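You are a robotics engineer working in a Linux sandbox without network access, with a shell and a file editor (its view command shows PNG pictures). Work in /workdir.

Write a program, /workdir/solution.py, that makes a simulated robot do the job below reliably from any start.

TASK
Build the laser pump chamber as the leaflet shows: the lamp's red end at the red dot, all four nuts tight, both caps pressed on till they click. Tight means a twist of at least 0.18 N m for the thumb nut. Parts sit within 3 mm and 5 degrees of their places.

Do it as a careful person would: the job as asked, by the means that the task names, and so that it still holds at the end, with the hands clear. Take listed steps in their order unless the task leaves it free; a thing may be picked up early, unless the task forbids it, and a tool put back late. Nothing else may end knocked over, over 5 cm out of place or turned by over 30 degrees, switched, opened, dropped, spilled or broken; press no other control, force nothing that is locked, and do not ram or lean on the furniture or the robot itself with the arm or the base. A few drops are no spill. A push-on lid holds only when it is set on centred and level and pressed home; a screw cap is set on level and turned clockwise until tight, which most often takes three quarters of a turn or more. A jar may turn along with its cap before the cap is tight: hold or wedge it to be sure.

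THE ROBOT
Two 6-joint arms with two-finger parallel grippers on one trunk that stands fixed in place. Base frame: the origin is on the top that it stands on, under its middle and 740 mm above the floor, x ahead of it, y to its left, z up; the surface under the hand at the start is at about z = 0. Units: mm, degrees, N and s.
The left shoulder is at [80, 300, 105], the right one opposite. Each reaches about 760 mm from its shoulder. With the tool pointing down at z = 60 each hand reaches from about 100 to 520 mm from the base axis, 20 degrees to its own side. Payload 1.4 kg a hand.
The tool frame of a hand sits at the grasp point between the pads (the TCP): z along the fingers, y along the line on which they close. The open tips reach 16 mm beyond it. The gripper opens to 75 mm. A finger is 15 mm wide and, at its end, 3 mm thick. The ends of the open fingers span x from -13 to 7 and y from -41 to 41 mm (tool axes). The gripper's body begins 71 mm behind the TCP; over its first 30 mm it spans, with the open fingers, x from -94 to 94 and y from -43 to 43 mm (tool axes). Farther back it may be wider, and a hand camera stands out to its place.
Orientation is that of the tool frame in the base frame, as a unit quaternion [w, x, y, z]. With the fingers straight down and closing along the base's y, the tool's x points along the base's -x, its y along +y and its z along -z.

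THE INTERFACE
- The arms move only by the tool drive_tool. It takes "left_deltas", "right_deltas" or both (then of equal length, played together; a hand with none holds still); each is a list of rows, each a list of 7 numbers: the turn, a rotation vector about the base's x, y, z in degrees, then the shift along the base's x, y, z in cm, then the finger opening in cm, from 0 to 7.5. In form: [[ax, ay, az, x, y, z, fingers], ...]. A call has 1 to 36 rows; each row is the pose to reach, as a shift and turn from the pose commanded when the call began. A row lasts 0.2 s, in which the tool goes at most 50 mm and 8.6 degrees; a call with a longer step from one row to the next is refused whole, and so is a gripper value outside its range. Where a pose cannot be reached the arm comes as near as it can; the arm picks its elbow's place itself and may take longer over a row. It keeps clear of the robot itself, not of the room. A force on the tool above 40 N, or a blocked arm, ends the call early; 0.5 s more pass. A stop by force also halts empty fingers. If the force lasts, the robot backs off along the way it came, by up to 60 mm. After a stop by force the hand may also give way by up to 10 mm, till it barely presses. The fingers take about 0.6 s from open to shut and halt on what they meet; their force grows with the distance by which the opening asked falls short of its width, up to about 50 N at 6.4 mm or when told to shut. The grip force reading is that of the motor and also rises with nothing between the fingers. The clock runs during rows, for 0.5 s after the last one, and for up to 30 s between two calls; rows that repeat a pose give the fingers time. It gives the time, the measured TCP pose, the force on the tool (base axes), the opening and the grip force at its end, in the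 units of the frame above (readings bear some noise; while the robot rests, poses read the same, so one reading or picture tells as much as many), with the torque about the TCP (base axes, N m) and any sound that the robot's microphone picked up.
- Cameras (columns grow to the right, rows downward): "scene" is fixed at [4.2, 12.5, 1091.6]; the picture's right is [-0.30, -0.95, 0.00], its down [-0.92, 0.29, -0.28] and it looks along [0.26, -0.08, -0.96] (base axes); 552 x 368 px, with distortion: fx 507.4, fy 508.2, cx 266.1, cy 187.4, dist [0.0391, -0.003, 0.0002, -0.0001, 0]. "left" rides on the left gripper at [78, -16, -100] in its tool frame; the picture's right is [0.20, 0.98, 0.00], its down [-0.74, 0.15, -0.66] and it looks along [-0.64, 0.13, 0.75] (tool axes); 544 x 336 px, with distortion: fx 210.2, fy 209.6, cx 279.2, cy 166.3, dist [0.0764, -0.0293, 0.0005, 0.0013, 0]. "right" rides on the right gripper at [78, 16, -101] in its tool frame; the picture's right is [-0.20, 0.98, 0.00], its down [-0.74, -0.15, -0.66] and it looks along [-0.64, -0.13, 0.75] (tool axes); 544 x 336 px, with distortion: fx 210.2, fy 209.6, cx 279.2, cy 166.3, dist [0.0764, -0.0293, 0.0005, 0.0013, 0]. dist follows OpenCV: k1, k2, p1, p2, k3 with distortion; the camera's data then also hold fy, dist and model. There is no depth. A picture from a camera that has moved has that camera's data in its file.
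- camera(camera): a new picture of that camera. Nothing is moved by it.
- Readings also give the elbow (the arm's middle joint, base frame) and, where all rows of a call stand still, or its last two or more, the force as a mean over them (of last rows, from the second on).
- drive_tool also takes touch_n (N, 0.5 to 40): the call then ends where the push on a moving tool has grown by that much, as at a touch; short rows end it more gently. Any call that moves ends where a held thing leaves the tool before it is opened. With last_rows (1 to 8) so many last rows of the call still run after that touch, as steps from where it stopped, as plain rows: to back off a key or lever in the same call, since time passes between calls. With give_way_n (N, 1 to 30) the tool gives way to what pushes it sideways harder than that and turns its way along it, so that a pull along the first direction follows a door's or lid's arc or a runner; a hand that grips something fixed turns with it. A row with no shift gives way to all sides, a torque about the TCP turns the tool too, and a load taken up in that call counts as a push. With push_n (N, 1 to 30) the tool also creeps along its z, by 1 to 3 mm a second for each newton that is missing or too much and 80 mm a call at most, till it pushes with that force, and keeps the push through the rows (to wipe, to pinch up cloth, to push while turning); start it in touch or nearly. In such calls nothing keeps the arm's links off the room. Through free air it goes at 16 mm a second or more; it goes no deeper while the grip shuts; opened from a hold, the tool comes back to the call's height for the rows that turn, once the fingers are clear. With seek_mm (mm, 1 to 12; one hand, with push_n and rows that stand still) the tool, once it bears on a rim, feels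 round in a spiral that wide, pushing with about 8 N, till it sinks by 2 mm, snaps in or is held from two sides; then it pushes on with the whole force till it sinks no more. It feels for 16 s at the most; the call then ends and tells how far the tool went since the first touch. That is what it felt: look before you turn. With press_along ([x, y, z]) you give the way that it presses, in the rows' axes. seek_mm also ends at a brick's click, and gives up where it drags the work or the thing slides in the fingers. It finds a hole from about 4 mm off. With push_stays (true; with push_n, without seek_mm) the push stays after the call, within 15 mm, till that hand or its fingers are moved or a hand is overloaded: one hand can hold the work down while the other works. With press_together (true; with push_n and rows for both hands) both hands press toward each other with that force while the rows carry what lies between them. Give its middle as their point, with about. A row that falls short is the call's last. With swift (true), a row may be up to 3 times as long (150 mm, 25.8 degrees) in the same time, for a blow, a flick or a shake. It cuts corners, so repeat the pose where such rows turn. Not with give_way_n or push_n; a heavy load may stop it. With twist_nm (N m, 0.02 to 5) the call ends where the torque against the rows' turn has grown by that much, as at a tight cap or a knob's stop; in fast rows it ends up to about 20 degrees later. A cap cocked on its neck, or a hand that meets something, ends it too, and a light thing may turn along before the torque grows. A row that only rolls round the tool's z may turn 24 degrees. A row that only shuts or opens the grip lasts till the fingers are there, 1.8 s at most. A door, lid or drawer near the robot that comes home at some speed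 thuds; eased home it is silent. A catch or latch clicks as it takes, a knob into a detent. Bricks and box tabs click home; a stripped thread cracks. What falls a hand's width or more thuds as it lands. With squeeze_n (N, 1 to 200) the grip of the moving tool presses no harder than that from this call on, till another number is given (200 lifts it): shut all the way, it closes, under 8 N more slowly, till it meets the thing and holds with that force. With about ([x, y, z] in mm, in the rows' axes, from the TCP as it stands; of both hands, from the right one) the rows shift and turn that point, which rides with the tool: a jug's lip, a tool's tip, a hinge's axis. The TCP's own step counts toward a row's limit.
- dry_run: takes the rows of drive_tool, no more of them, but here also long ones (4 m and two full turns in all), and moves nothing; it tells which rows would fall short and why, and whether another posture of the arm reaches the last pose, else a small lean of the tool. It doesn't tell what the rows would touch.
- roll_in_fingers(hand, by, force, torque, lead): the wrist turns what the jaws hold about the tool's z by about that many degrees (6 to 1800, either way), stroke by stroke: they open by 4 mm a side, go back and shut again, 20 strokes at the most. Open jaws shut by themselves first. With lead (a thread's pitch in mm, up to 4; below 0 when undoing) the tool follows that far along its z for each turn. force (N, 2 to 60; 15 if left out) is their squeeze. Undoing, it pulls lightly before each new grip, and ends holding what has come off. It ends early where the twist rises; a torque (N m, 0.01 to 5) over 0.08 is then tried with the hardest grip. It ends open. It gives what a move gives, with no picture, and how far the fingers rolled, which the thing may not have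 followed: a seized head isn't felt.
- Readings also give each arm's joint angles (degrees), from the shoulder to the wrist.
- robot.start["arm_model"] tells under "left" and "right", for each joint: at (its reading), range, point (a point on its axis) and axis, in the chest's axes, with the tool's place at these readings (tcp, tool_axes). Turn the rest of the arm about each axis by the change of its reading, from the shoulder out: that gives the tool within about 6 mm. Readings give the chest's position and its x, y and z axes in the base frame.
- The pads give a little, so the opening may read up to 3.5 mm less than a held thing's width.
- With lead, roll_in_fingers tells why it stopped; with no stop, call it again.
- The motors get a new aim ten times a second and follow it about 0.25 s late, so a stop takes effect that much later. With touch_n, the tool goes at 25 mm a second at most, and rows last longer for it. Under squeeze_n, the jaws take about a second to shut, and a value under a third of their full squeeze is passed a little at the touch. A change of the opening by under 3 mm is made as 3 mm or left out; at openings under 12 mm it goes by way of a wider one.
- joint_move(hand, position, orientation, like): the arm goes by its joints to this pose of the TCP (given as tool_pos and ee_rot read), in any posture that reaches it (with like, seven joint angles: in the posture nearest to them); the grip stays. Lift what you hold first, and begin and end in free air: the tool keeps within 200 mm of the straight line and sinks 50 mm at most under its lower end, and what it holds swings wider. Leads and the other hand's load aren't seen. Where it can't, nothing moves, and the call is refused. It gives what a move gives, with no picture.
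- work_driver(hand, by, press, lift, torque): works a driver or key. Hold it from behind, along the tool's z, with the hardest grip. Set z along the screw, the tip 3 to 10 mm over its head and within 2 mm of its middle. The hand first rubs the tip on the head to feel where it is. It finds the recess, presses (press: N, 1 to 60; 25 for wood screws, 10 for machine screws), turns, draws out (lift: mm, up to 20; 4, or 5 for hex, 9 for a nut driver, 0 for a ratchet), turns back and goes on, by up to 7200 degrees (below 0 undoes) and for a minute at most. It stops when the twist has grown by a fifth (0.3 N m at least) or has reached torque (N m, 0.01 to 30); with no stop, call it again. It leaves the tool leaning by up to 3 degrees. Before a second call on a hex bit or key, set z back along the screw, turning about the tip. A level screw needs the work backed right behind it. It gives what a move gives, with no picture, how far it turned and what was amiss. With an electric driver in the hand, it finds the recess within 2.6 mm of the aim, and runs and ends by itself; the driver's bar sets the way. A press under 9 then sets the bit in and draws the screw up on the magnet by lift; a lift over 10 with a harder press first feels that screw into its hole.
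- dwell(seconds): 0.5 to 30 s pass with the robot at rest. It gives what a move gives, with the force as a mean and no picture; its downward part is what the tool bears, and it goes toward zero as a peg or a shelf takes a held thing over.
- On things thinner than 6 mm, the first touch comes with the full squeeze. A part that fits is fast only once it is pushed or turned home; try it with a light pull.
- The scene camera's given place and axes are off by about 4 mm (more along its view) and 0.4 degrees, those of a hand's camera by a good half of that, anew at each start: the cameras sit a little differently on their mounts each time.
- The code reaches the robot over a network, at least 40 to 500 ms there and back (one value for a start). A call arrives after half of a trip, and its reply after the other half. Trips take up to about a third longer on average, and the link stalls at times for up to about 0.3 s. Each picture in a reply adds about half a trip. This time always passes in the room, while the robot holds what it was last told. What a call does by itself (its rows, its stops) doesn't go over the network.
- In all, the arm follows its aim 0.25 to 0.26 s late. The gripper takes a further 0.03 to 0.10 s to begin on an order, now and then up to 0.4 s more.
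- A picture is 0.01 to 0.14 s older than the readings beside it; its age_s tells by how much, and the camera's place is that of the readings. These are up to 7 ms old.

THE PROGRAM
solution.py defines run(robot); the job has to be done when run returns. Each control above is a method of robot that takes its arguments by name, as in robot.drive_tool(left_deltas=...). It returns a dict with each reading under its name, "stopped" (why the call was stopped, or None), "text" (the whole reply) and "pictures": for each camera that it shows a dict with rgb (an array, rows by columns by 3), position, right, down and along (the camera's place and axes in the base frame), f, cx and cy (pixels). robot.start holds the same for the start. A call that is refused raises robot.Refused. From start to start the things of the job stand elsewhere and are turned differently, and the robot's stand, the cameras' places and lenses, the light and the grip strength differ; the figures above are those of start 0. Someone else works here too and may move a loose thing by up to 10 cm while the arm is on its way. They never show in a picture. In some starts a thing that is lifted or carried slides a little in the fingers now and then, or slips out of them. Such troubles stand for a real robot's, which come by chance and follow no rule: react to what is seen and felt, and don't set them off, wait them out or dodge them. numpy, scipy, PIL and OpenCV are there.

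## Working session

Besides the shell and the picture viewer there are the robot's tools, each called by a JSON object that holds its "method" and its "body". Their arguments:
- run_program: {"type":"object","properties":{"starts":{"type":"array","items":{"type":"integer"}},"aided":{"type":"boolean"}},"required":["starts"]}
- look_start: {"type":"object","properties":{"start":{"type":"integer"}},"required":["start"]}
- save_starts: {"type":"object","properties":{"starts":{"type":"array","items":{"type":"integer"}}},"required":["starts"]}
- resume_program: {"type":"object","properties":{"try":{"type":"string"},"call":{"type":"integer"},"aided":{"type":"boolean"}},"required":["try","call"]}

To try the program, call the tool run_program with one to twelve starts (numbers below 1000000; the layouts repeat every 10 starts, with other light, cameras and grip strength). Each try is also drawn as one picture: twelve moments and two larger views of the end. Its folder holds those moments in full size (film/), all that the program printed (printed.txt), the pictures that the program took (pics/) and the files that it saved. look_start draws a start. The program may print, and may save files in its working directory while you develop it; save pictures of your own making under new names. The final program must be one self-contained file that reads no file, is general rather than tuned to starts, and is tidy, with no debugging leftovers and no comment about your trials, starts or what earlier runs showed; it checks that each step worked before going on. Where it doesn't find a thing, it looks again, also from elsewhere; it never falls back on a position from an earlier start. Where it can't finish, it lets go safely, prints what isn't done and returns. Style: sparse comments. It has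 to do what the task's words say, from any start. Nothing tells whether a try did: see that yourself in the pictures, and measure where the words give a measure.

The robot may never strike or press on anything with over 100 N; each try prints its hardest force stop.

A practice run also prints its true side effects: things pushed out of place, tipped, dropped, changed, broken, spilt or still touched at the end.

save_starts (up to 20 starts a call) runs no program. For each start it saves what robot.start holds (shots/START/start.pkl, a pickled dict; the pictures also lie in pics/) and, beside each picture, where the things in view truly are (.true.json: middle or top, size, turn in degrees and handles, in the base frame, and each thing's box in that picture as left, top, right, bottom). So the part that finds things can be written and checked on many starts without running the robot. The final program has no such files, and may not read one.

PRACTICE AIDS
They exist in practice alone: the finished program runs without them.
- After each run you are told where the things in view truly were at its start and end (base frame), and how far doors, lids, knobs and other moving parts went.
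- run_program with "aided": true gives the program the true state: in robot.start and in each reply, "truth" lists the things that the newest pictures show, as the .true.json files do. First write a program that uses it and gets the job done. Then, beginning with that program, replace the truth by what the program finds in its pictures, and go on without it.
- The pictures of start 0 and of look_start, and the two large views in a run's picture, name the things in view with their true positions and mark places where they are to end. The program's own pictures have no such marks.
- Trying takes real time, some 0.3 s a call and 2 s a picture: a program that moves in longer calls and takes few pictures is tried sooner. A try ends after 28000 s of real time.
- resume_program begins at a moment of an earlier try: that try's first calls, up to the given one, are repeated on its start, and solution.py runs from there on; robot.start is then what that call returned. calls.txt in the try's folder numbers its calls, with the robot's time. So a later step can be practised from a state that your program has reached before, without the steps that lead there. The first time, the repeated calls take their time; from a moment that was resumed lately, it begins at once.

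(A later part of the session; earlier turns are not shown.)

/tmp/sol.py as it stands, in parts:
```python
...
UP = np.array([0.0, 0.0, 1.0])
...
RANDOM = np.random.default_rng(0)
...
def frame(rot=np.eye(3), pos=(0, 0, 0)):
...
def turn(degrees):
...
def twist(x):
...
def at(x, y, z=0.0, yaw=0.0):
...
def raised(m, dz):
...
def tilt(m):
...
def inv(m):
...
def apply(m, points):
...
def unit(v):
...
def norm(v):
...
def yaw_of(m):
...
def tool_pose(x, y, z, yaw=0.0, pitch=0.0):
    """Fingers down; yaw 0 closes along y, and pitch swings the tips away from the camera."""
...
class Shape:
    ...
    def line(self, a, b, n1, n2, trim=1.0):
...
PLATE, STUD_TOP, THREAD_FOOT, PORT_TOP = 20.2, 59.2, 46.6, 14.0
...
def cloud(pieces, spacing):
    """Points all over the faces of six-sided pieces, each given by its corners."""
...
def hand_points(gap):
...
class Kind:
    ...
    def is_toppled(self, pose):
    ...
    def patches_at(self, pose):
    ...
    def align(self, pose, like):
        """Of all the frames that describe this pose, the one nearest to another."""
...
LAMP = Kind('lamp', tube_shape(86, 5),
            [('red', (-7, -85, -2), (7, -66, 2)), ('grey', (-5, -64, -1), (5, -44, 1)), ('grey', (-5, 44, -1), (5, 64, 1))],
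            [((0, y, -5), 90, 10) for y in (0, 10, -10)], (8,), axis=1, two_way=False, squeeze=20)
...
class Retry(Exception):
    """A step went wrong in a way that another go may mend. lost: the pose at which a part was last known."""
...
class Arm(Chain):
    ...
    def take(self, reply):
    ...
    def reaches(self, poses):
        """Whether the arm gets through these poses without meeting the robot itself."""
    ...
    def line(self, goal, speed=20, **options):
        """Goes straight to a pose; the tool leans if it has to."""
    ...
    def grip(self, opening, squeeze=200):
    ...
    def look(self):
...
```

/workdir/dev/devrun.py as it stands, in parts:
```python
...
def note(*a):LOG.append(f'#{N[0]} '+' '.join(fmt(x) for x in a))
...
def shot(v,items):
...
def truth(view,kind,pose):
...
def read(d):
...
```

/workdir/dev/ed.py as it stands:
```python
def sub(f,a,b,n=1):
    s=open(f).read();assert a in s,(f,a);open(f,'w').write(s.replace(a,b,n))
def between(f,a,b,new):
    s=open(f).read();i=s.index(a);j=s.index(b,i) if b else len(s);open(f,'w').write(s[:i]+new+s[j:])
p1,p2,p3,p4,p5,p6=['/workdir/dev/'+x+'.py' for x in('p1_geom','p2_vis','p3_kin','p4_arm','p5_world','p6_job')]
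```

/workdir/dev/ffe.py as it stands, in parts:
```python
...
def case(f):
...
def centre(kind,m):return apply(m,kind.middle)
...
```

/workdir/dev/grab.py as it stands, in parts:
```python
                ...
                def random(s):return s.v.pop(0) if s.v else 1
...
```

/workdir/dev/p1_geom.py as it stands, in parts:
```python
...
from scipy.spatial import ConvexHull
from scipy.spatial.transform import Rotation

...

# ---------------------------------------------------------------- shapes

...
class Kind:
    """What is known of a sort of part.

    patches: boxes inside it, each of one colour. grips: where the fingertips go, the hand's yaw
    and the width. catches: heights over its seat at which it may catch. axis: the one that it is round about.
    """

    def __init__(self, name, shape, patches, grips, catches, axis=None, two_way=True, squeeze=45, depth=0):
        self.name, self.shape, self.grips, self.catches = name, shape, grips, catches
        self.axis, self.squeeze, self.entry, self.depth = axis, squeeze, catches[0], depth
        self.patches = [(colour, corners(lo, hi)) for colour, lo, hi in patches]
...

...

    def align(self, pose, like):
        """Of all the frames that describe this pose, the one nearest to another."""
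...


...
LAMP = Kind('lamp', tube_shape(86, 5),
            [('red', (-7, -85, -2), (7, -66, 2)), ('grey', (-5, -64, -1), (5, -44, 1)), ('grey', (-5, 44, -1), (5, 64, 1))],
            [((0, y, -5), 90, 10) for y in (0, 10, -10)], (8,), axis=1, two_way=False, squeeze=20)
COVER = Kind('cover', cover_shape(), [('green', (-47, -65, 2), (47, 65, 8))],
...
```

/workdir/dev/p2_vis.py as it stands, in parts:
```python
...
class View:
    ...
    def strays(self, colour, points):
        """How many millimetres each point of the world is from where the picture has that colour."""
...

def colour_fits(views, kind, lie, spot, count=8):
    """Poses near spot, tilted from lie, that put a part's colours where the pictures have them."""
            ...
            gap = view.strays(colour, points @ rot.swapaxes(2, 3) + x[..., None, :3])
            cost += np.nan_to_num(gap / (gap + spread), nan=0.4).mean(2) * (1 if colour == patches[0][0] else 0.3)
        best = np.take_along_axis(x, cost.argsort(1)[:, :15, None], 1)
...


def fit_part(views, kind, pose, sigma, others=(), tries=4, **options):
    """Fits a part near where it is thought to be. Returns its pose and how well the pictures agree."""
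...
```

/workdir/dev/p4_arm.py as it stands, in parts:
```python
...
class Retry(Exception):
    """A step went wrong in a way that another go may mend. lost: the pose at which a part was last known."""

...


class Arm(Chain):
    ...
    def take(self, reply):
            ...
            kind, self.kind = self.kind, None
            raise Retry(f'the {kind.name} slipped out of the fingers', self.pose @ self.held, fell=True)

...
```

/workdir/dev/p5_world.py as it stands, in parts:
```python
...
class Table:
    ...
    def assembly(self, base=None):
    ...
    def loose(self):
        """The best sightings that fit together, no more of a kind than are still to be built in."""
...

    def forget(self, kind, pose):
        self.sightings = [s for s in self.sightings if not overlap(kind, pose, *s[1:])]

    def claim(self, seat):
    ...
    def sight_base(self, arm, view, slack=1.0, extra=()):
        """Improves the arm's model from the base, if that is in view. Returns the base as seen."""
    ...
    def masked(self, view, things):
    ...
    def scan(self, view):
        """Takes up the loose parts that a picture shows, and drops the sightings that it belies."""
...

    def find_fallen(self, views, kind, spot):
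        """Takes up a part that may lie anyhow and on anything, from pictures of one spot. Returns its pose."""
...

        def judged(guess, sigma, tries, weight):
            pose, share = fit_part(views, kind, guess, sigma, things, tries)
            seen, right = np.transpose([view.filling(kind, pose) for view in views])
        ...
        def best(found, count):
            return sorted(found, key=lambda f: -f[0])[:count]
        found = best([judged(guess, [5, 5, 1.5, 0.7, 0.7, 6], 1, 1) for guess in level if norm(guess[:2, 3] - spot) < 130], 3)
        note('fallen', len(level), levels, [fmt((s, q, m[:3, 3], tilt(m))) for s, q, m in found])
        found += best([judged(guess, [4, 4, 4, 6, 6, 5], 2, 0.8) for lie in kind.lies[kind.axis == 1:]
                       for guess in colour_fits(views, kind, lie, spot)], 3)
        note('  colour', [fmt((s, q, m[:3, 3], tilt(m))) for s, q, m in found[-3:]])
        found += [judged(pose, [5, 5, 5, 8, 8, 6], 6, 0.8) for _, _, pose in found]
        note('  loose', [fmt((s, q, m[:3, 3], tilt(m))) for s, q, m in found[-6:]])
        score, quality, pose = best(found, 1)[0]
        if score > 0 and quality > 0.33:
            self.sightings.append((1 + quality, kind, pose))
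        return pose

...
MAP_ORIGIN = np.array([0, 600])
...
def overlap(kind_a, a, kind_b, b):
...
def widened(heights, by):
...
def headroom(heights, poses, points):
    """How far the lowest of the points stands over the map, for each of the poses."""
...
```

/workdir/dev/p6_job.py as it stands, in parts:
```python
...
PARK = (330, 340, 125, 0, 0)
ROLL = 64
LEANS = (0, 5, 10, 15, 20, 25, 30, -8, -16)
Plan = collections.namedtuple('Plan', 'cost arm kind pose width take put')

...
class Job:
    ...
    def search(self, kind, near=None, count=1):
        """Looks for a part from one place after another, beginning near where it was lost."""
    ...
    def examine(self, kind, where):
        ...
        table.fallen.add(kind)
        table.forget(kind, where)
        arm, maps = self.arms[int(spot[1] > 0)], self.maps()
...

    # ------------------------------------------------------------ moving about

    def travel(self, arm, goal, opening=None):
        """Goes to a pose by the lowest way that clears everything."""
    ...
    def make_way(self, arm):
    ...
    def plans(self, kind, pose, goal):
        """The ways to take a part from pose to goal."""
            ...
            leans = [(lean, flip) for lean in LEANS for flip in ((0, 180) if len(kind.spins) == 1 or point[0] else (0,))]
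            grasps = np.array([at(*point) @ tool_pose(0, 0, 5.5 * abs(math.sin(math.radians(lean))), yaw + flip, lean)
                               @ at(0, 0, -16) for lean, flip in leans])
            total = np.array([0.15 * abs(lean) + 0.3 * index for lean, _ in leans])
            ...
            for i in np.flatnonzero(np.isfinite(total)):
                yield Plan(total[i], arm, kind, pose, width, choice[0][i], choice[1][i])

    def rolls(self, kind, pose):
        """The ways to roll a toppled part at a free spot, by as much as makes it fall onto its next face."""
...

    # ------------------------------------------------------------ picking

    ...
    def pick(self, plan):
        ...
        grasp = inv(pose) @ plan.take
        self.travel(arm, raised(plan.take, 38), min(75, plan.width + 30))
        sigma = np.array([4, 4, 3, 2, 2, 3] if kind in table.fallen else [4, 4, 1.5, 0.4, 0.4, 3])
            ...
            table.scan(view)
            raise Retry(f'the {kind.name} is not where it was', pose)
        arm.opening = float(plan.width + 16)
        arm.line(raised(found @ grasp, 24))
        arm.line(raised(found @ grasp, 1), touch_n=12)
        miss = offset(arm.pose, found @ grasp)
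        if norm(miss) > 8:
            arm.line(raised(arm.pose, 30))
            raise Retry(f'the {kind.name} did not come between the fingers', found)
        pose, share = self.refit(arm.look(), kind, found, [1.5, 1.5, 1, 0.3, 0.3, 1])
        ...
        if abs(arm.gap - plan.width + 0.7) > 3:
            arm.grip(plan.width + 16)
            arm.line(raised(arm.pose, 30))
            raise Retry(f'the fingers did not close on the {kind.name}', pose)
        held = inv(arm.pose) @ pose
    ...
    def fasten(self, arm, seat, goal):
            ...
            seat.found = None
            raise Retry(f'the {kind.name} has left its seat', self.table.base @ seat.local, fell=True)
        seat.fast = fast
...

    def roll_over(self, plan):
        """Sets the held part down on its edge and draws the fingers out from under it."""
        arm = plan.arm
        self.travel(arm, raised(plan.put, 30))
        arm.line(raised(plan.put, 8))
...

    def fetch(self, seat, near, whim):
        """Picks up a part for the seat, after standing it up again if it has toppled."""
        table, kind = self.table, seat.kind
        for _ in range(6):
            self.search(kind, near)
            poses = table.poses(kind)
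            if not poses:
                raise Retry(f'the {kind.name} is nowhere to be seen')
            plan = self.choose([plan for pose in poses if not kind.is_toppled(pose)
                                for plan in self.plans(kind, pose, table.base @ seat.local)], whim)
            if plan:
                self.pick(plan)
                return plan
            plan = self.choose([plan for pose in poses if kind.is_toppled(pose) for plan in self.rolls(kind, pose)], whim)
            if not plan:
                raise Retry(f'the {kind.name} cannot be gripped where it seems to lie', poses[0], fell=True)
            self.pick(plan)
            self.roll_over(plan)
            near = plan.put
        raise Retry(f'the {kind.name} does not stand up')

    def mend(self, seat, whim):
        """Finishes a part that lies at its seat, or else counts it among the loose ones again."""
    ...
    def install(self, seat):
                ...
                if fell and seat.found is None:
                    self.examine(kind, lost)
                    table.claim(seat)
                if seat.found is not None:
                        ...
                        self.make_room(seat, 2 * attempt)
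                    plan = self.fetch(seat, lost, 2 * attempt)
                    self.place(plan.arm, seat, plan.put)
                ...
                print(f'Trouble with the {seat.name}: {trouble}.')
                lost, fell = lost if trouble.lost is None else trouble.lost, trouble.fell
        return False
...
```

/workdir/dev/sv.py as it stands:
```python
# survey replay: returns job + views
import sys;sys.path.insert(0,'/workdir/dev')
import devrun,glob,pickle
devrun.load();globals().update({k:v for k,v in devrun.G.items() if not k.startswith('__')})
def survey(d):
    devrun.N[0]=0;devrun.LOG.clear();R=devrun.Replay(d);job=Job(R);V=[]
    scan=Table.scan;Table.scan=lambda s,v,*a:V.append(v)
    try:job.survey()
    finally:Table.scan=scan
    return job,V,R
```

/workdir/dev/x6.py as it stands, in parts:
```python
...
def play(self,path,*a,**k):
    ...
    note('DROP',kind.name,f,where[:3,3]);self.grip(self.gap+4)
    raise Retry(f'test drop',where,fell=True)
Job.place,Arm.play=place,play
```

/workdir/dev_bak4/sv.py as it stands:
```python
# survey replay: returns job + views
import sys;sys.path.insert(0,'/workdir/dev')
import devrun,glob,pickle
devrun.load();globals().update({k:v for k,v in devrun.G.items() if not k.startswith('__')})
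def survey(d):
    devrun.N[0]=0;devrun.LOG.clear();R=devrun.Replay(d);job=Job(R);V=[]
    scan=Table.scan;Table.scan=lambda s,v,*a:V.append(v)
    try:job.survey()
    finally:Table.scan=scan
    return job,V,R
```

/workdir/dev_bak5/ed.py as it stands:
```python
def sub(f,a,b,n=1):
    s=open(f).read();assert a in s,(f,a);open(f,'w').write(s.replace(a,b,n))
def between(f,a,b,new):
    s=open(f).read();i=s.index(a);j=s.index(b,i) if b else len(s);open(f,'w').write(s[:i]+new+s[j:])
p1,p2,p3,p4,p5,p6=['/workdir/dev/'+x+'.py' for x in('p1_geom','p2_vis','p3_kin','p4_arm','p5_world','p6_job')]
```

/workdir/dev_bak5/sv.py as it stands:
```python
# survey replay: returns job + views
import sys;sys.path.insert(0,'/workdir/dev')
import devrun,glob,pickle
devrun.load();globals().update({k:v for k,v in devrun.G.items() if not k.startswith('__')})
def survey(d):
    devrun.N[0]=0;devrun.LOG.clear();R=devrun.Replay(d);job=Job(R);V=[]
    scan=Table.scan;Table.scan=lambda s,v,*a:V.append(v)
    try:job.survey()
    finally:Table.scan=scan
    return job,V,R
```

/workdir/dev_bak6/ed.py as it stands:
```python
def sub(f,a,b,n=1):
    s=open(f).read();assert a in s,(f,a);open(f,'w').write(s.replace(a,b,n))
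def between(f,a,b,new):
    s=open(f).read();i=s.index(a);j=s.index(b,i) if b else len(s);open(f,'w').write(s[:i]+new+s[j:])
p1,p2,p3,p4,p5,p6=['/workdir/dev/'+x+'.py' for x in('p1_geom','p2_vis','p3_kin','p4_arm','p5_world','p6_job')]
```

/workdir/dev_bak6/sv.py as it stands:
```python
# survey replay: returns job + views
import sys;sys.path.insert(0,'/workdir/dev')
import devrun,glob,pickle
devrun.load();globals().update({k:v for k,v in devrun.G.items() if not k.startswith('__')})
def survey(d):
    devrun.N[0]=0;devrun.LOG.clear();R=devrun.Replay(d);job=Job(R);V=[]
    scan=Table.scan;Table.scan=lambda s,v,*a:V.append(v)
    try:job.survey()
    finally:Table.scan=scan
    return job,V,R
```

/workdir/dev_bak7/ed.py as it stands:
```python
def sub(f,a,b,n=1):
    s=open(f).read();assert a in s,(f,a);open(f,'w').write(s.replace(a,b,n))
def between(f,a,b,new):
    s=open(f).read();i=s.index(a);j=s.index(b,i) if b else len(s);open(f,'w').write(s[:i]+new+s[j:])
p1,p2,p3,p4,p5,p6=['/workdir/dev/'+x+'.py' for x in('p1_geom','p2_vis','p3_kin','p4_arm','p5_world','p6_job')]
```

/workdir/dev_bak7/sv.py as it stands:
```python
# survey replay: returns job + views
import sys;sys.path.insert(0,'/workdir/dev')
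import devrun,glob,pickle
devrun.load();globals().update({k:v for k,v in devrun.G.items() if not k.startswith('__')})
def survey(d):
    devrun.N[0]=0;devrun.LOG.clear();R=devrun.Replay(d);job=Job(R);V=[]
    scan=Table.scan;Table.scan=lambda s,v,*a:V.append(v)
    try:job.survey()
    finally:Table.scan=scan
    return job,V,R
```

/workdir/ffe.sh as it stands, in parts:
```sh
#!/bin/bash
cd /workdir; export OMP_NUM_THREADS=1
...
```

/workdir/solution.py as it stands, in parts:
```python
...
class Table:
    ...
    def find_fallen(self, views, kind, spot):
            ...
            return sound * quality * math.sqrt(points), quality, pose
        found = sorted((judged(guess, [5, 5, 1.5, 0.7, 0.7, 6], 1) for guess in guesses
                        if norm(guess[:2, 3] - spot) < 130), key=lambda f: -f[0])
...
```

View /workdir/v/a.png

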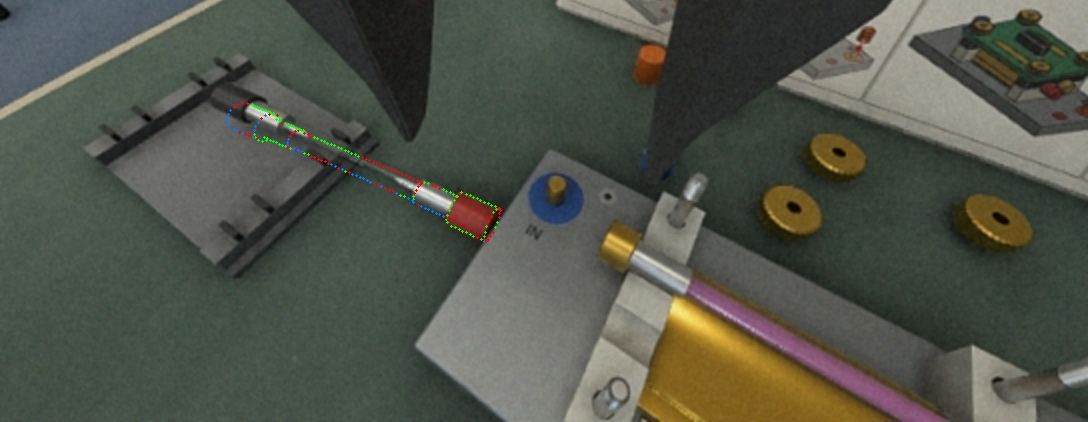

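```bash
cd /workdir && cat > /tmp/e2.py <<'E'
exec(open('/workdir/dev/ed.py').read())
sub(p1,'''            [('red', (-7, -85, -2), (7, -66, 2)), ('grey', (-5, -64, -1), (5, -44, 1)), ('grey', (-5, 44, -1), (5, 64, 1))],
            [((0, y, -5), 90, 10) for y in (0, 10, -10)], (8,), axis=1, two_way=False, squeeze=20)''','''            [('red', (-7, -85, -2), (7, -66, 2)), ('black', (-7, 66, -2), (7, 85, 2))]
            + [('grey', (-5, 44 * e, -1), (5, 64 * e, 1)) for e in (-1, 1)],
            [((0, y, -5), 90, 10) for y in (0, 10, -10)], (8,), axis=1, two_way=False, squeeze=20)''')
sub(p2,"(1 if colour == patches[0][0] else 0.3)","(1 if colour == patches[0][0] else 0.5)")
sub(p5,'''        score, quality, pose = best(found, 1)[0]
''','''        score, quality, pose = best(found, 1)[0]
        if kind.axis == 1:
            pose = kind.align(pose, at(0, 0, 0, yaw_of(pose)))
''')
E
python3 /tmp/e2.py; export OMP_NUM_THREADS=1; D=1 python3 dev/ffe.py ff/027_67_254.pkl | head -3; python3 dev/ffe.py ff/027_67_235.pkl ff/027_66_175.pkl ff/027_65_169.pkl
cat > /tmp/s1.py <<'E'
exec(open('/workdir/dev/sv.py').read())
for d in sys.argv[1:]:
    job,V,R=None,None,None
    Job.search=lambda *a,**k:0
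    job,V,R=survey(d);tb=job.table
    T=[t for t in R.start['truth'] if 'lamp' in t['name']]
    qs=[]
    for v in V:
        tb.scan(v)
    S=sorted([s for s in tb.sightings if s[1] is LAMP],key=lambda s:-s[0])
    print(d[-2:],[(round(q,2),(m[:3,3]-T[0]['centre']).round().astype(int).tolist() if T else 0) for q,k,m in S[:4]])
E
ls -d runs/027_start6* | xargs -P2 -n5 python3 /tmp/s1.py
```

```text
027_67_254 lamp q0.43 tilt0 err[ 3. -1. -9.] T ([327, 214, 18], 170) 14s
#0 fallen 128 [np.float32(19.0), np.float32(52.0)] ['(3.46 0.43 [329.5 212.7 8.8] 0.46)', '(3.42 0.43 [329.5 212.8 9.3] 0.38)', '(3.42 0.43 [329.5 212.7 9.0] 0.43)']
#0   colour ['(2.26 0.39 [324.4 211.2 25.0] 16.42)', '(1.01 0.26 [311.7 205.8 37.6] 20.61)', '(0.89 0.24 [357.3 65.2 24.2] 14.40)']
027_67_235 lamp q0.47 tilt4 err[ 2. -1. -0.] T ([293, 240, 19], 171) 13s
027_66_175 lamp q0.57 tilt3 err[ 4. -2. -1.] T ([320, 31, 45], 63) 16s
027_65_169 lamp q0.45 tilt1 err[ 1.  1. -0.] T ([268, 189, 19], 135) 9s
65 [(np.float64(0.38), [29, 570, 11]), (np.float64(0.33), [31, 570, 12]), (np.float64(0.3), [27, 572, 11])]
66 []
67 []
68 []
69 []
60 [(np.float64(0.35), [-3, 573, 10])]
61 [(np.float64(0.39), [-30, 550, 10]), (np.float64(0.38), [-32, 549, 8]), (np.float64(0.34), [-30, 553, 11]), (np.float64(0.32), [-31, 549, 10])]
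62 []
63 [(np.float64(0.29), [31, 530, 11])]
64 [(np.float64(0.47), [-80, 539, 10]), (np.float64(0.29), [-81, 537, 9]), (np.float64(0.29), [-81, 538, 10]), (np.float64(0.28), [-81, 541, 9])]
```

```bash
cd /workdir && cat > /tmp/e3.py <<'E'
exec(open('/workdir/dev/ed.py').read())
sub(p1,'''            [('red', (-7, -85, -2), (7, -66, 2)), ('black', (-7, 66, -2), (7, 85, 2))]
            + [('grey', (-5, 44 * e, -1), (5, 64 * e, 1)) for e in (-1, 1)],''','''            [('red', (-7, -85, -2), (7, -66, 2))] + [('grey', (-5, 44 * e, -1), (5, 64 * e, 1)) for e in (-1, 1)],''')
sub(p5,'''        found += [judged(pose, [5, 5, 5, 8, 8, 6], 6, 0.8) for _, _, pose in found]
        note('  loose', [fmt((s, q, m[:3, 3], tilt(m))) for s, q, m in found[-6:]])
''','''        for count in (6, 2):
            for _, _, pose in best(found, count) * (12 // count):
                pivot = apply(pose, kind.patches[0][1].mean(0))
                shaken = at(*pivot) @ twist(RANDOM.normal(size=6) * [1, 1, 2, 5, 5, 2]) @ at(*-pivot) @ pose
                found.append(judged(shaken, [5, 5, 5, 8, 8, 6], 1, 0.8))
        note('  loose', [fmt((s, q, m[:3, 3], tilt(m))) for s, q, m in best(found[6:], 3)])
''')
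sub(p5,'''        def judged(guess, sigma, tries, weight):
            pose, share = fit_part(views, kind, guess, sigma, things, tries)''','''        def judged(guess, sigma, weight):
            pose, share = fit_part(views, kind, guess, sigma, things, 1)''')
sub(p5,"[5, 5, 1.5, 0.7, 0.7, 6], 1, 1)","[5, 5, 1.5, 0.7, 0.7, 6], 1)")
sub(p5,"[4, 4, 4, 6, 6, 5], 2, 0.8)","[4, 4, 4, 6, 6, 5], 0.8)")
sub(p5,"[5, 5, 5, 8, 8, 6], 1, 0.8)","[5, 5, 5, 8, 8, 6], 0.8)")
E
python3 /tmp/e3.py; export OMP_NUM_THREADS=1; D=1 python3 dev/ffe.py ff/027_67_254.pkl | head -4; ./ffe.sh | cut -d' ' -f1-9 | cut -c5- | tr '\n' ';'
```

```text
027_67_254 lamp q0.56 tilt6 err[ 3. -1. -0.] T ([327, 214, 18], 170) 16s
#0 fallen 183 [np.float32(19.0), np.float32(52.0)] ['(3.92 0.46 [329.5 212.7 8.8] 0.46)', '(3.88 0.46 [329.5 212.8 9.3] 0.38)', '(3.88 0.46 [329.5 212.7 9.0] 0.43)']
#0   colour ['(2.98 0.45 [332.6 212.9 17.4] 8.50)', '(2.34 0.40 [322.9 210.3 29.4] 25.53)', '(2.09 0.37 [328.1 208.4 33.0] 38.68)']
#0   loose ['(4.78 0.56 [329.5 212.6 17.9] 6.40)', '(4.65 0.56 [329.5 212.6 17.9] 6.91)', '(4.62 0.56 [329.5 212.6 17.9] 7.52)']
60_107 flat r q0.54 tilt0 err[ 6. -0. ;61_130 laser  q0.57 tilt18 err[ 0.  0.;62_82 saddle q0.44 tilt0 err[2. 1. 0.] T ([333,;63_216 clamp q0.48 tilt89 err[-0. -1. -0.] T ([349,;63_278 clamp q0.51 tilt1 err[ 1. -3. -0.] T;63_297 clamp q0.63 tilt1 err[ 0. -1. -1.] T;63_324 cover q0.56 tilt0 err[ 0. -2. -1.] T;63_642 thumb  q0.61 tilt1 err[ 0. -1. -0.];64_102 saddle q0.63 tilt90 err[ 0.  1. -0.];64_58 saddle q0.64 tilt90 err[-0.  0.  0.];64_90 saddle q0.62 tilt90 err[ 0.  0. -0.];64_96 saddle q0.64 tilt90 err[-0.  1. -0.] T;65_169 lamp q0.47 tilt1 err[ 1.  1. -0.];65_213 arched q0.73 tilt1 err[-0.  0. -3.] T;65_318 cover q0.64 tilt10 err[ 1. -1. -0.] T;65_540 thumb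  q0.57 tilt0 err[-2. -1.  0.];66_1093 thumb  q0.58 tilt91 err[3. 2. 1.] T;66_131 laser  q0.70 tilt11 err[ 5. -3. -1.];66_175 lamp q0.59 tilt3 err[ 4. -2. -1.] T;66_216 arched NONE T ([357, 23, 104], 1) 3s;66_472 clamp q0.64 tilt179 err[ 4. -3. -1.] T;66_574 cover q0.60 tilt12 err[ 3. -3. -2.] T;66_858 thumb  q0.49 tilt91 err[ 441. -331. ;66_882 thumb  q0.53 tilt180 err[ 473. -300. ;66_906 thumb  q0.54 tilt180 err[ 477. -343. ;67_118 saddle q0.74 tilt0 err[ 2. -1.  0.];67_194 laser  q0.67 tilt0 err[ 2. -2. -1.];67_235 lamp q0.50 tilt4 err[ 2. -1. -1.] T;67_254 lamp q0.56 tilt6 err[ 3. -1. -0.] T;67_344 clamp q0.59 tilt1 err[ 0. -4. -1.] T;67_94 saddle q0.70 tilt90 err[ 1. -2.  1.];68_618 thumb  q0.48 tilt90 err[ 8. -0. ;68_70 saddle q0.63 tilt1 err[ 2.  2. -1.];69_596 thumb  q0.61 tilt0 err[-1. -2. -1.] T;
```

```bash
cd /workdir && cat > /tmp/c2.py <<'E'
import sys;sys.path.insert(0,'/workdir/dev')
from ffe import *
f=sys.argv[1]
job,views,kind,spot,T=case(f);tb=job.table
T=[t for t in T if devrun.NAMES[kind.name] in t['name']];print([(np.round(t['centre']),t['tilt']) for t in T])
things=tb.assembly();alike=[(k.shape,m) for k,m in tb.loose() if k.patches[0][0]==kind.patches[0][0]]
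views=[tb.masked(v,alike) for v in views]
for variant in (0,1):
  if variant:
    devrun.G['cloud']=lambda b,s,c=cloud:kind.middle+0.93*(kind.shape.corners-kind.middle) if s==14 else c(b,s)
  out=[]
  for g in colour_fits(views,kind,kind.lies[0],spot,16):
    p,s=fit_part(views,kind,g,[4,4,4,6,6,5],things,1);out.append(f'{centre(kind,g).round()}{tilt(g):.0f}>{s:.2f}')
  print(' '.join(out))
E
OMP_NUM_THREADS=1 python3 /tmp/c2.py ff/027_66_216.pkl
```

```text
[(array([365.,  25.,  57.]), 27), (array([357.,  23., 104.]), 1), (array([474., 304.,  38.]), 0), (array([473., 304.,  15.]), 0)]
[370.   9.  20.]27>0.21 [369.  15.  38.]35>0.22 [368.  18.  45.]35>0.24 [370.  17.  39.]31>0.21 [370.   9.  17.]25>0.21 [368.  16.  40.]35>0.25 [367.  17.  44.]34>0.25 [369.  17.  38.]33>0.25 [368.  18.  43.]33>0.25 [369.  16.  41.]33>0.26 [366.   8.  27.]31>0.22 [370.  15.  37.]34>0.22 [365.   9.  31.]29>0.21 [369.   7.  28.]29>0.19 [369.   7.  24.]26>0.21 [370.  17.  39.]32>0.24
[371.   6.  24.]33>0.24 [370.  19.  49.]31>0.39 [366.  22.  43.]26>0.22 [371.  18.  44.]32>0.32 [365.  22.  41.]27>0.22 [372.   6.  22.]32>0.20 [365.  21.  41.]26>0.22 [375.  21.  40.]38>0.24 [366.  21.  40.]27>0.24 [365.  21.  40.]28>0.24 [367.  22.  40.]24>0.24 [374.   6.  18.]31>0.19 [366.  23.  40.]25>0.23 [376.   8.  22.]36>0.23 [367.  22.  40.]27>0.23 [371.  18.  47.]31>0.39
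```

```bash
cd /workdir && cat > /tmp/e4.py <<'E'
exec(open('/workdir/dev/ed.py').read())
between(p2,'def colour_fits(','def fit_part(','')
sub(p5,'''    def find_fallen(''','''    def colour_fits(self, views, kind, lie, spot, count=8):
        """Poses near spot, tilted from lie, that put a part's colours where the pictures have them."""
        lie, heights = at(*-apply(lie, kind.middle)) @ lie, cv2.erode(self.heights(), None, iterations=3)
        body = np.vstack([(points + np.roll(points, i, 0)) / 2 for _, points in kind.shape.solids for i in (0, 1, 2)])
        patches = [(colour, cloud([box], 14)) for colour, box in kind.patches_at(lie)]
        homes = np.r_[spot, 40, 0, 0, 0] + RANDOM.uniform(-1, 1, (count, 1, 6)) * [60, 60, 0, 0, 0, 0]
        x = homes + RANDOM.uniform(-1, 1, (count, 600, 6)) * [50, 50, 40, 20, 20, 180]
        for spread in np.geomspace(14, 1, 16):
            poses = np.tile(np.eye(4), (x.size // 6, 1, 1))
            poses[:, :3, :3] = Rotation.from_euler('xyz', x[..., 3:].reshape(-1, 3), degrees=True).as_matrix()
            poses[:, :3, 3] = x[..., :3].reshape(-1, 3)
            poses = poses @ lie
            cost = np.abs(x[..., 3:5]).sum(2).ravel() / 400 + np.maximum(0, -headroom(heights, poses, body)) / 60
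            for view, (colour, points) in itertools.product(views, patches):
                gap = view.strays(colour, points @ poses[:, :3, :3].swapaxes(1, 2) + poses[:, None, :3, 3])
                cost += np.nan_to_num(gap / (gap + spread), nan=0.4).mean(1) * (1 if colour == patches[0][0] else 0.5)
            order = cost.reshape(count, -1).argsort(1)
            x = np.take_along_axis(x, order[:, :15, None], 1).repeat(10, 1)
            x[:, 1:] += 0.7 * spread * RANDOM.normal(size=(count, 149, 6))
        return poses.reshape(count, -1, 4, 4)[range(count), order[:, 0]]

    def find_fallen(''')
sub(p5,"for guess in colour_fits(","for guess in self.colour_fits(")
E
python3 /tmp/e4.py; sed -i 's/for variant in (0,1):/for variant in (0,):/; s/in colour_fits/in tb.colour_fits/' /tmp/c2.py;  OMP_NUM_THREADS=1 python3 /tmp/c2.py ff/027_66_216.pkl;OMP_NUM_THREADS=1 python3 /tmp/c2.py ff/027_61_130.pkl; OMP_NUM_THREADS=1 python3 /tmp/c2.py ff/027_66_574.pkl
```

```text
[(array([365.,  25.,  57.]), 27), (array([357.,  23., 104.]), 1), (array([474., 304.,  38.]), 0), (array([473., 304.,  15.]), 0)]
[364.  21.  57.]37>0.26 [364.  21.  57.]36>0.23 [368.  24.  53.]38>0.22 [366.  24.  58.]36>0.24 [367.  26.  57.]37>0.25 [363.  21.  57.]37>0.23 [363.  21.  58.]38>0.26 [365.  22.  57.]36>0.24 [364.  22.  56.]37>0.24 [366.  23.  57.]36>0.24 [365.  27.  59.]37>0.23 [365.  21.  57.]36>0.24 [361.  20.  48.]13>0.23 [364.  21.  57.]37>0.23 [363.  23.  54.]34>0.24 [363.  22.  58.]38>0.24
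[(array([331.,  60.,  31.]), 90), (array([363.,  46., 102.]), 5), (array([303., 209.,  44.]), 5), (array([304., 209.,  20.]), 6)]
[331.  60.  32.]18>0.62 [331.  62.  33.]38>0.63 [464. -92.  78.]1>0.34 [331.  61.  35.]26>0.63 [331.  61.  32.]21>0.63 [331.  62.  34.]18>0.62 [331.  61.  32.]18>0.63 [331.  60.  33.]16>0.63 [331.  62.  33.]18>0.63 [331.  62.  34.]29>0.62 [331.  60.  35.]21>0.62 [331.  61.  32.]20>0.63 [331.  61.  33.]18>0.62 [483.  81.  69.]0>0.40 [331.  60.  33.]23>0.63 [488.  70.  59.]0>0.20
[(array([424., -21.,  26.]), 12), (array([358., -24., 110.]), 1), (array([ 436., -233.,   31.]), 1), (array([ 437., -233.,   13.]), 0)]
[427. -27.  32.]19>0.25 [426. -27.  34.]20>0.30 [427. -24.  48.]34>0.21 [409. -27.  46.]53>0.24 [397. -28.  61.]54>0.20 [407. -28.  47.]54>0.25 [408. -27.  46.]54>0.25 [409. -29.  45.]54>0.25 [406. -27.  48.]54>0.22 [408. -27.  46.]53>0.23 [397. -26.  62.]55>0.20 [410. -28.  44.]54>0.25 [396. -23.  62.]55>0.18 [426. -27.  34.]19>0.26 [407. -27.  46.]55>0.25 [426. -26.  32.]18>0.31
```

```bash
cd /workdir && cat > /tmp/e5.py <<'E'
exec(open('/workdir/dev/ed.py').read())
sub(p5,"np.maximum(0, -headroom(heights, poses, body)) / 60","np.maximum(0, -5 - headroom(heights, poses, body)) / 90")
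sub(p5,'''        for count in (6, 2):
            for _, _, pose in best(found, count) * (12 // count):
''','''        for lap, count in enumerate((6, 2, 6, 3, 6, 3, 6, 3, 2)):
            if lap > 1 and best(found, 1)[0][1] > 0.5:
                break
            for _, _, pose in best(found, count) * (12 // count):
''')
sub(p5,"fit_part(views, kind, guess, sigma, things, 1)","fit_part(views, kind, guess, sigma, things, 1, reaches=(9, 6, 4, 3, 2))")
E
python3 /tmp/e5.py; export OMP_NUM_THREADS=1; for f in 66_216 61_130 66_574 67_254 65_318 66_131; do echo ff/027_$f.pkl ff/027_$f.pkl ff/027_$f.pkl ff/027_$f.pkl ff/027_$f.pkl; done | xargs -P2 -n5 python3 dev/ffe.py | sed 's/T (.*)//' | cut -c5- | tr '\n' ';'
```

```text
61_130 laser  q0.57 tilt18 err[ 0.  0. -1.]  7s;61_130 laser  q0.57 tilt18 err[ 0.  0. -1.]  7s;61_130 laser  q0.57 tilt18 err[ 0.  0. -1.]  6s;61_130 laser  q0.57 tilt18 err[ 0.  0. -1.]  6s;61_130 laser  q0.57 tilt18 err[ 0.  0. -1.]  6s;66_216 arched q0.82 tilt26 err[ 4. -2. -1.]  7s;66_216 arched q0.82 tilt26 err[ 4. -2. -1.]  7s;66_216 arched q0.82 tilt26 err[ 4. -2. -1.]  6s;66_216 arched q0.82 tilt26 err[ 4. -2. -1.]  8s;66_216 arched q0.82 tilt26 err[ 4. -2. -1.]  8s;66_574 cover q0.60 tilt12 err[ 3. -3. -2.]  6s;66_574 cover q0.60 tilt12 err[ 3. -3. -2.]  6s;66_574 cover q0.60 tilt12 err[ 3. -3. -2.]  6s;66_574 cover q0.60 tilt12 err[ 3. -3. -2.]  6s;66_574 cover q0.60 tilt12 err[ 3. -3. -2.]  6s;65_318 cover q0.65 tilt10 err[ 1. -0.  0.]  6s;65_318 cover q0.65 tilt10 err[ 1. -0.  0.]  6s;65_318 cover q0.65 tilt10 err[ 1. -0.  0.]  6s;65_318 cover q0.65 tilt10 err[ 1. -0.  0.]  6s;65_318 cover q0.65 tilt10 err[ 1. -0.  0.]  6s;67_254 lamp q0.51 tilt5 err[ 3. -1. -2.]  18s;67_254 lamp q0.51 tilt5 err[ 3. -1. -2.]  19s;67_254 lamp q0.51 tilt5 err[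 3. -1. -2.]  19s;67_254 lamp q0.51 tilt5 err[ 3. -1. -2.]  19s;67_254 lamp q0.51 tilt5 err[ 3. -1. -2.]  20s;66_131 laser  q0.71 tilt11 err[ 5. -2. -1.]  7s;66_131 laser  q0.70 tilt11 err[ 5. -2. -1.]  7s;66_131 laser  q0.70 tilt11 err[ 5. -2. -1.]  7s;66_131 laser  q0.71 tilt11 err[ 5. -2. -1.]  7s;66_131 laser  q0.71 tilt11 err[ 5. -2. -1.]  7s;
```

```bash
cd /workdir && grep -n "^SADDLE" -A 22 dev/p1_geom.py | cut -c1-140 && grep -n "def examine" dev/p6_job.py
```

```text
359:SADDLE = Kind('saddle', bar_shape(24, True), [('white', (-45, -8, 20), (45, 8, 24))],
360-              [((x, 0, 7), 0, 18) for x in (0, -20, 20)], (STUD_TOP, THREAD_FOOT))
361-CLAMP = Kind('clamp', bar_shape(18, False), [('black', (-45, -8, 3), (45, 8, 17))],
362-             [((39, 0, 4), 0, 18), ((37, 0, 4), 0, 18)], (STUD_TOP - 24, THREAD_FOOT - 24))
363-FLAT = Kind('flat reflector', flat_shape(), [('gold', (-26, -43, 2), (26, 43, 10))],
364-            [((0, y, 3.5), 90, 54) for y in (0, 8, 16, -8, -16)], (24,))
365-ARCH = Kind('arched reflector', arch_shape(), [('gold', (-26, -43, 20), (26, 43, 28))],
366-            [((0, y, 14), 90, 54) for y in (0, 8, -8)], (21, 14))
367-ROD = Kind('laser rod', tube_shape(76, 3.3),
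368-           [('pink', (-3, -41, 0), (3, 41, 0))] + [('gold', (-7, 66 * e, -2), (7, 75 * e, 2)) for e in (-1, 1)],
369-           [((0, y, -5), 90, 10) for y in (0, 10, -10)], (8,), axis=1, squeeze=20)
370-LAMP = Kind('lamp', tube_shape(86, 5),
371-            [('red', (-7, -85, -2), (7, -66, 2))] + [('grey', (-5, 44 * e, -1), (5, 64 * e, 1)) for e in (-1, 1)],
372-            [((0, y, -5), 90, 10) for y in (0, 10, -10)], (8,), axis=1, two_way=False, squeeze=20)
373-COVER = Kind('cover', cover_shape(), [('green', (-47, -65, 2), (47, 65, 8))],
374-             [((0, 0, 11), 0, 44), ((0, 0, 11), 90, 14)], (STUD_TOP - 42, THREAD_FOOT - 42))
375-NUT = Kind('thumb nut', nut_shape(), [('gold', (-10, -10, 6), (10, 10, 14))], [((0, 0, 3), 0, 26)], (STUD_TOP - 50,),
376-           axis=2, depth=5)
377-CAPS = {colour: Kind(colour + ' cap', cap_shape(), [(colour, (-7, -7, 2), (7, 7, 21))], [((0, 0, 6), 0, 18)],
378-                     (PORT_TOP,), axis=2, depth=4) for colour in ('blue', 'orange')}
379-BASE = base_shape()
380-REST = Shape().block((-23, -65, -20), (23, 65, -14)).block((-23, 48, -20), (23, 65, 0)).block((-23, -65, -20), (23, -48, 0))
85:    def examine(self, kind, where):
```

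```bash
cd /workdir && cat > /tmp/e6.py <<'E'
exec(open('/workdir/dev/ed.py').read())
sub(p1,'''# ---------------------------------------------------------------- shapes''','''def fingertips(yaw, lean):
    """The tool pose that has the lowest edge of the fingertips at the origin."""
    return tool_pose(0, 0, 5.5 * abs(math.sin(math.radians(lean))), yaw, lean) @ at(0, 0, -16)


def over(tool, height):
    """Backs a tool pose off upwards, square to the line on which the fingers close."""
    return at(*height * unit(UP - tool[:3, 1] * tool[2, 1])) @ tool


# ---------------------------------------------------------------- shapes''')
sub(p1,'''    patches: boxes inside it, each of one colour. grips: where the fingertips go, the hand's yaw
    and the width. catches: heights over its seat at which it may catch. axis: the one that it is round about.
''','''    patches: boxes inside it, each of one colour. grips: where the fingertips go, the hand's yaw and the width.
    catches: heights over its seat at which it may catch. axis: the one that it is round about.
    span: how far from its middle it can be held. depth: how far it has yet to go once it is set on its seat.
''')
sub(p1,"squeeze=45, depth=0):","squeeze=45, span=0, depth=0):")
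sub(p1,"self.axis, self.squeeze, self.entry, self.depth = axis, squeeze, catches[0], depth","self.axis, self.squeeze, self.entry, self.span, self.depth = axis, squeeze, catches[0], span, depth")
sub(p1,"(STUD_TOP, THREAD_FOOT))","(STUD_TOP, THREAD_FOOT), span=38)")
sub(p1,"(STUD_TOP - 24, THREAD_FOOT - 24))","(STUD_TOP - 24, THREAD_FOOT - 24), span=38)")
sub(p1,"(24,))","(24,), span=34)")
sub(p1,"(21, 14))","(21, 14), span=34)")
sub(p1,"axis=1, squeeze=20)","axis=1, squeeze=20, span=54)")
sub(p1,"two_way=False, squeeze=20)","two_way=False, squeeze=20, span=54)")
sub(p1,'''    def align(self''','''    def lie_of(self, pose):
        """The same pose on a level table: the one of its ways to lie that is nearest."""
        return max((lie @ spin for lie in self.lies[self.axis == 1:] for spin in self.spins), key=lambda m: m[2] @ pose[2] * 1)

    def handles(self, lie):
        """Frames for the fingertips on a part that lies on the table, best first, and the width along their y."""
        x, y, z = apply(lie, self.middle)
        if not self.is_toppled(lie):
            ways = {(point[2] + lie[2, 3], yaw, width) for point, yaw, width in self.grips}
        else:
            ways = {(z + 1, 0, round(self.size[1]))} if tilt(lie) > 135 else {(z + 1, 180, round(self.size[2]))}
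        spins = self.spins if abs(lie[2, 2]) > 0.5 else self.spins[:1]
        slides = sorted(set(np.linspace(-self.span, self.span, 7)), key=abs)
        for height, yaw, width in ways:
            yield np.array([at(x, y, height + rise, yaw) @ spin @ at(slide, 0)
                            for rise in (0, 3, 6)[:2 + int(z > 10)] for slide in slides for spin in spins]), width

    def align(self''')
sub(p1,"key=lambda m: m[2] @ pose[2] * 1)","\n                   key=lambda m: m[2, :3] @ pose[2, :3])")
sub(p1,"self.spins), \n","self.spins),\n")
sub(p4,'''    """A step went wrong in a way that another go may mend. lost: the pose at which a part was last known."""''','''    """A step went wrong in a way that another go may mend. lost: a part's kind and its last known pose."""''')
sub(p4,"self.pose @ self.held, fell=True)","(kind, self.pose @ self.held), fell=True)")
sub(p6,"'cost arm kind pose width take put')","'cost arm kind pose width spare take put')")
between(p6,'    def examine(','    # ------------------------------------------------------------ moving','''    def look_round(self, spot):
        """Pictures of a spot from up to three sides."""
        arm, maps = self.arms[int(spot[1] > 0)], self.maps()
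        z = 60 + max(20, widened(maps[0], 30)[tuple((spot.clip(-599, 599) + MAP_ORIGIN).astype(int))])
        aims = np.array([tool_pose(*spot + shift, z, yaw, lean) for yaw in range(-180, 180, 20) for lean in (0, 15)
                         for shift in ((0, 0), (-50, 0), (50, 0), (0, 50))])
        tools = aims @ at(25, 0)
        costs = self.costs(arm, tools, 0, 75, maps) + np.linalg.norm(aims[:, :2, 3] - spot, axis=1) / 10
        costs += 2 * RANDOM.random(len(costs))
        views = []
        while len(views) < 3 and np.isfinite(costs).any():
            tool = tools[costs.argmin()]
            costs[tools[:, :3, 1] @ tool[:3, 1] > 0.6] = np.inf
            with contextlib.suppress(Retry):
                self.travel(arm, tool, 75)
                views.append(arm.look())
                self.table.sight_base(arm, views[-1])
        return views

    def examine(self, kind, where):
        """Finds how a part lies that has fallen near where, and what it has done to its neighbours."""
        table, views = self.table, []
        table.fallen.add(kind)
        for _ in range(2):
            table.forget(kind, where, kind)
            spot = apply(where, kind.middle)[:2]
            views += self.look_round(spot)
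            if not views:
                return
            where = table.find_fallen(views, kind, spot)
            if norm(apply(where, kind.middle)[:2] - spot) < 40:
                break
        found = [(kind.shape, pose) for pose in table.poses(kind)]
        for view in views[-3:]:
            table.scan(table.masked(view, found))
        for pose in table.poses(kind):
            for view in views: shot(view, [(kind.shape, pose, True)])
            note('  lies', pose[:3, 3], tilt(pose), truth(views[-1], kind, pose))

''')
sub(p6,"table.forget(kind, where, kind)","table.forget(kind, where)")
sub(p6,'''            grasps = np.array([at(*point) @ tool_pose(0, 0, 5.5 * abs(math.sin(math.radians(lean))), yaw + flip, lean)
                               @ at(0, 0, -16) for lean, flip in leans])''','''            grasps = np.array([at(*point) @ fingertips(yaw + flip, lean) for lean, flip in leans])''')
sub(p6,"Plan(total[i], arm, kind, pose, width, choice","Plan(total[i], arm, kind, pose, width, 16, choice")
between(p6,'    def rolls(','    # ------------------------------------------------------------ picking','''    def holds(self, kind, pose, leans):
        """The ways to get hold of a part however it lies; their put is the same hold on a level table."""
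        maps, lie = self.maps((kind, pose)), kind.lie_of(pose)
        for arm, (handles, width), lean, yaw in itertools.product(self.arms, kind.handles(lie), leans, (0, 180)):
            level = handles @ fingertips(yaw, lean)
            tools = pose @ inv(lie) @ level
            costs = np.array([self.costs(arm, tools, 30, width + spare, maps) + (16 - spare) / 2 for spare in SPARES])
            costs += np.linspace(0, 5, len(tools)) + abs(lean) / 5
            j, i = np.unravel_index(costs.argmin(), costs.shape)
            if np.isfinite(costs[j, i]):
                yield Plan(costs[j, i], arm, kind, pose, width, SPARES[j], tools[i], level[i])

    def set_downs(self, hold, roll):
        """The ways to set a part down at a free spot, rolled about the level line that runs between the fingers."""
        arm, held = hold.arm, inv(hold.take) @ hold.pose
        roomy = [widened(heights, 4 * (i + 2)) for i, heights in enumerate(self.maps((hold.kind, hold.pose)))]
        spots = np.array([at(x, y, 0, yaw) for x in range(200, 480, 30) for y in range(-360, 380, 30)
                          if roomy[1][x, y + MAP_ORIGIN[1]] < 1 for yaw in range(0, 360, 30)])
        spots = spots[np.linalg.norm(spots[:, :2, 3] - arm.points[0, :2], axis=1) > 190]
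        for angle in {roll, -roll}:
            tool = frame(turn(angle * np.cross(hold.put[:3, 1], UP)) @ hold.put[:3, :3])
            if tilt(tool @ held) > tilt(hold.put @ held) + 1:
                continue
            part = apply(tool @ held, hold.kind.points)
            lift = -min(apply(tool @ held, hold.kind.shape.corners)[:, 2].min(),
                        apply(tool, hand_points(hold.width))[:, 2].min())
            tools = spots[headroom(roomy[1], spots, part * [1, 1, 0]) > -1] @ raised(tool, lift)
            costs = sum(self.costs(arm, raised(tools, 4) @ at(0, 0, -back), 30, hold.width, roomy) for back in (0, 35))
            costs += np.abs(tools[:, 1, 3] - 300 * arm.sign) / 50
            costs += np.linalg.norm(tools[:, :3, 3] - hold.take[:3, 3], axis=1) / 100
            for i in np.argsort(costs)[:10]:
                if np.isfinite(costs[i]):
                    yield hold._replace(cost=costs[i], put=tools[i])

    def plan_move(self, kind, pose, whim):
        """A way to bring a part to a free spot, a toppled one rolled so far that it falls onto its next face."""
        for roll, leans in ((ROLL, (0, 12, -10)), (0, (0, 12, 25, 40, -14, -28)))[not kind.is_toppled(pose):]:
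            holds = sorted(self.holds(kind, pose, leans), key=lambda hold: hold.cost + whim * RANDOM.random())
            for hold in itertools.islice(filter(self.is_open, holds), 4):
                plan = self.choose(self.set_downs(hold, roll), whim)
                if plan:
                    return plan
        return None

    def is_open(self, plan, *onward):
        self.make_way(plan.arm)
        return plan.arm.reaches([over(plan.take, 38), plan.take, over(plan.take, 38), *onward])

    def choose(self, plans, whim):
        for plan in sorted(plans, key=lambda p: p.cost + whim * RANDOM.random())[:30]:
            if self.is_open(plan, raised(plan.put, 40), plan.put, plan.put @ at(0, 0, -40)):
                note('plan', plan.kind.name, plan.cost, plan.arm.side, plan.spare, 180 - tilt(plan.take), (inv(plan.pose) @ plan.take)[:3, 3], yaw_of(plan.take), yaw_of(plan.put), plan.put[:3, 3], 180 - tilt(plan.put))
                return plan
        return None

''')
sub(p6,"ROLL = 64\n","ROLL = 64\nSPARES = (16, 10, 6)\n")
sub(p6,"self.travel(arm, raised(plan.take, 38), min(75, plan.width + 30))","self.travel(arm, over(plan.take, 38), min(75, plan.width + 30))")
sub(p6,"is not where it was', pose)","is not where it was', (kind, pose))")
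sub(p6,'''        arm.opening = float(plan.width + 16)
        arm.line(raised(found @ grasp, 24))
        arm.line(raised(found @ grasp, 1), touch_n=12)''','''        arm.opening = float(plan.width + plan.spare)
        arm.line(over(found @ grasp, 24))
        if plan.spare < 16:
            arm.centre(over(found @ grasp, 22))
        arm.line(over(found @ grasp, 1), touch_n=12)''')
sub(p6,'''            arm.line(raised(arm.pose, 30))
            raise Retry(f'the {kind.name} did not come between the fingers', found)''','''            arm.line(over(arm.pose, 30))
            raise Retry(f'the {kind.name} did not come between the fingers', (kind, found), fell=kind in table.fallen)''')
sub(p6,'''            arm.grip(plan.width + 16)
            arm.line(raised(arm.pose, 30))
            raise Retry(f'the fingers did not close on the {kind.name}', pose)''','''            arm.grip(max(plan.width + plan.spare, arm.gap + 5))
            arm.line(over(arm.pose, 30))
            raise Retry(f'the fingers did not close on the {kind.name}', (kind, pose), fell=True)''')
sub(p6,"self.table.base @ seat.local, fell=True)","(kind, self.table.base @ seat.local), fell=True)")
sub(p6,'''    def roll_over(self, plan):
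        """Sets the held part down on its edge and draws the fingers out from under it."""
        arm = plan.arm
''','''    def move(self, plan):
        """Sets a part down elsewhere, and draws the fingers out along their length."""
        arm = plan.arm
        self.pick(plan)
''')
between(p6,'    def fetch(','    def mend(','''    def fetch(self, seat, near, whim):
        """Picks up a part for the seat. If it lies badly, it is moved first, or else what is in the way."""
        table, kind = self.table, seat.kind
        for _ in range(6):
            self.search(kind, near)
            poses = table.poses(kind)
            if not poses:
                raise Retry(f'the {kind.name} is nowhere to be seen')
            plan = self.choose([plan for pose in poses if not kind.is_toppled(pose)
                                for plan in self.plans(kind, pose, table.base @ seat.local)], whim)
            if plan:
                self.pick(plan)
                return plan
            parts = [(kind, pose) for pose in poses] + table.neighbours(kind, poses[0])
            plan = next(filter(None, (self.plan_move(*part, whim) for part in parts)), None)
            if not plan:
                raise Retry(f'the {kind.name} cannot be gripped where it seems to lie', (kind, poses[0]), fell=True)
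            self.move(plan)
            near = plan.put
        raise Retry(f'the {kind.name} does not come to lie as it should')

''')
sub(p6,'''                    self.examine(kind, lost)
''','''                    self.examine(*lost)
''')
sub(p6,"self.fetch(seat, lost, 2 * attempt)","self.fetch(seat, lost and lost[1], 2 * attempt)")
sub(p6,"lost, fell = lost if trouble.lost is None else trouble.lost, trouble.fell","lost, fell = trouble.lost or lost, trouble.fell")
sub(p5,'''    def forget(self, kind, pose):
        self.sightings = [s for s in self.sightings if not overlap(kind, pose, *s[1:])]
''','''    def neighbours(self, kind, pose):
        def gap(part):
            return cdist(apply(pose, kind.points), apply(part[1], part[0].points)).min()
        return sorted((part for part in self.loose() if part[1] is not pose and gap(part) < 25), key=gap)

    def forget(self, kind, pose):
        self.sightings = [s for s in self.sightings if not overlap(kind, pose, *s[1:])]
''')
sub(p1,"from scipy.spatial.transform","from scipy.spatial.distance import cdist\nfrom scipy.spatial.transform")
E
python3 /tmp/e6.py && grep -n "over\b" dev/p6_job.py | grep -v "over(" | head; sed -i "s/raise Retry(f'test drop',where,fell=True)/raise Retry(f'test drop',(kind,where),fell=True)/" dev/x6.py
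```

```text
26:        """Looks over the whole table, and learns the errors of both arms and cameras on the way."""
468:        hover = raised(goal, kind.entry + 12)
469:        self.travel(arm, hover)
472:            arm.centre(hover)
478:            arm.line(raised(arm.pose, hover[2, 3] - arm.pose[2, 3]), 10, in_touch=True)
479:            arm.line(hover)
515:        """Brings an open hand over a part that is built in. Returns the arm and its pose for the grip."""
520:        arm, over = plan.arm, raised(plan.put, seat.kind.entry + 16)
521:        self.travel(arm, over, plan.width + 12)
522:        arm.centre(over)
```

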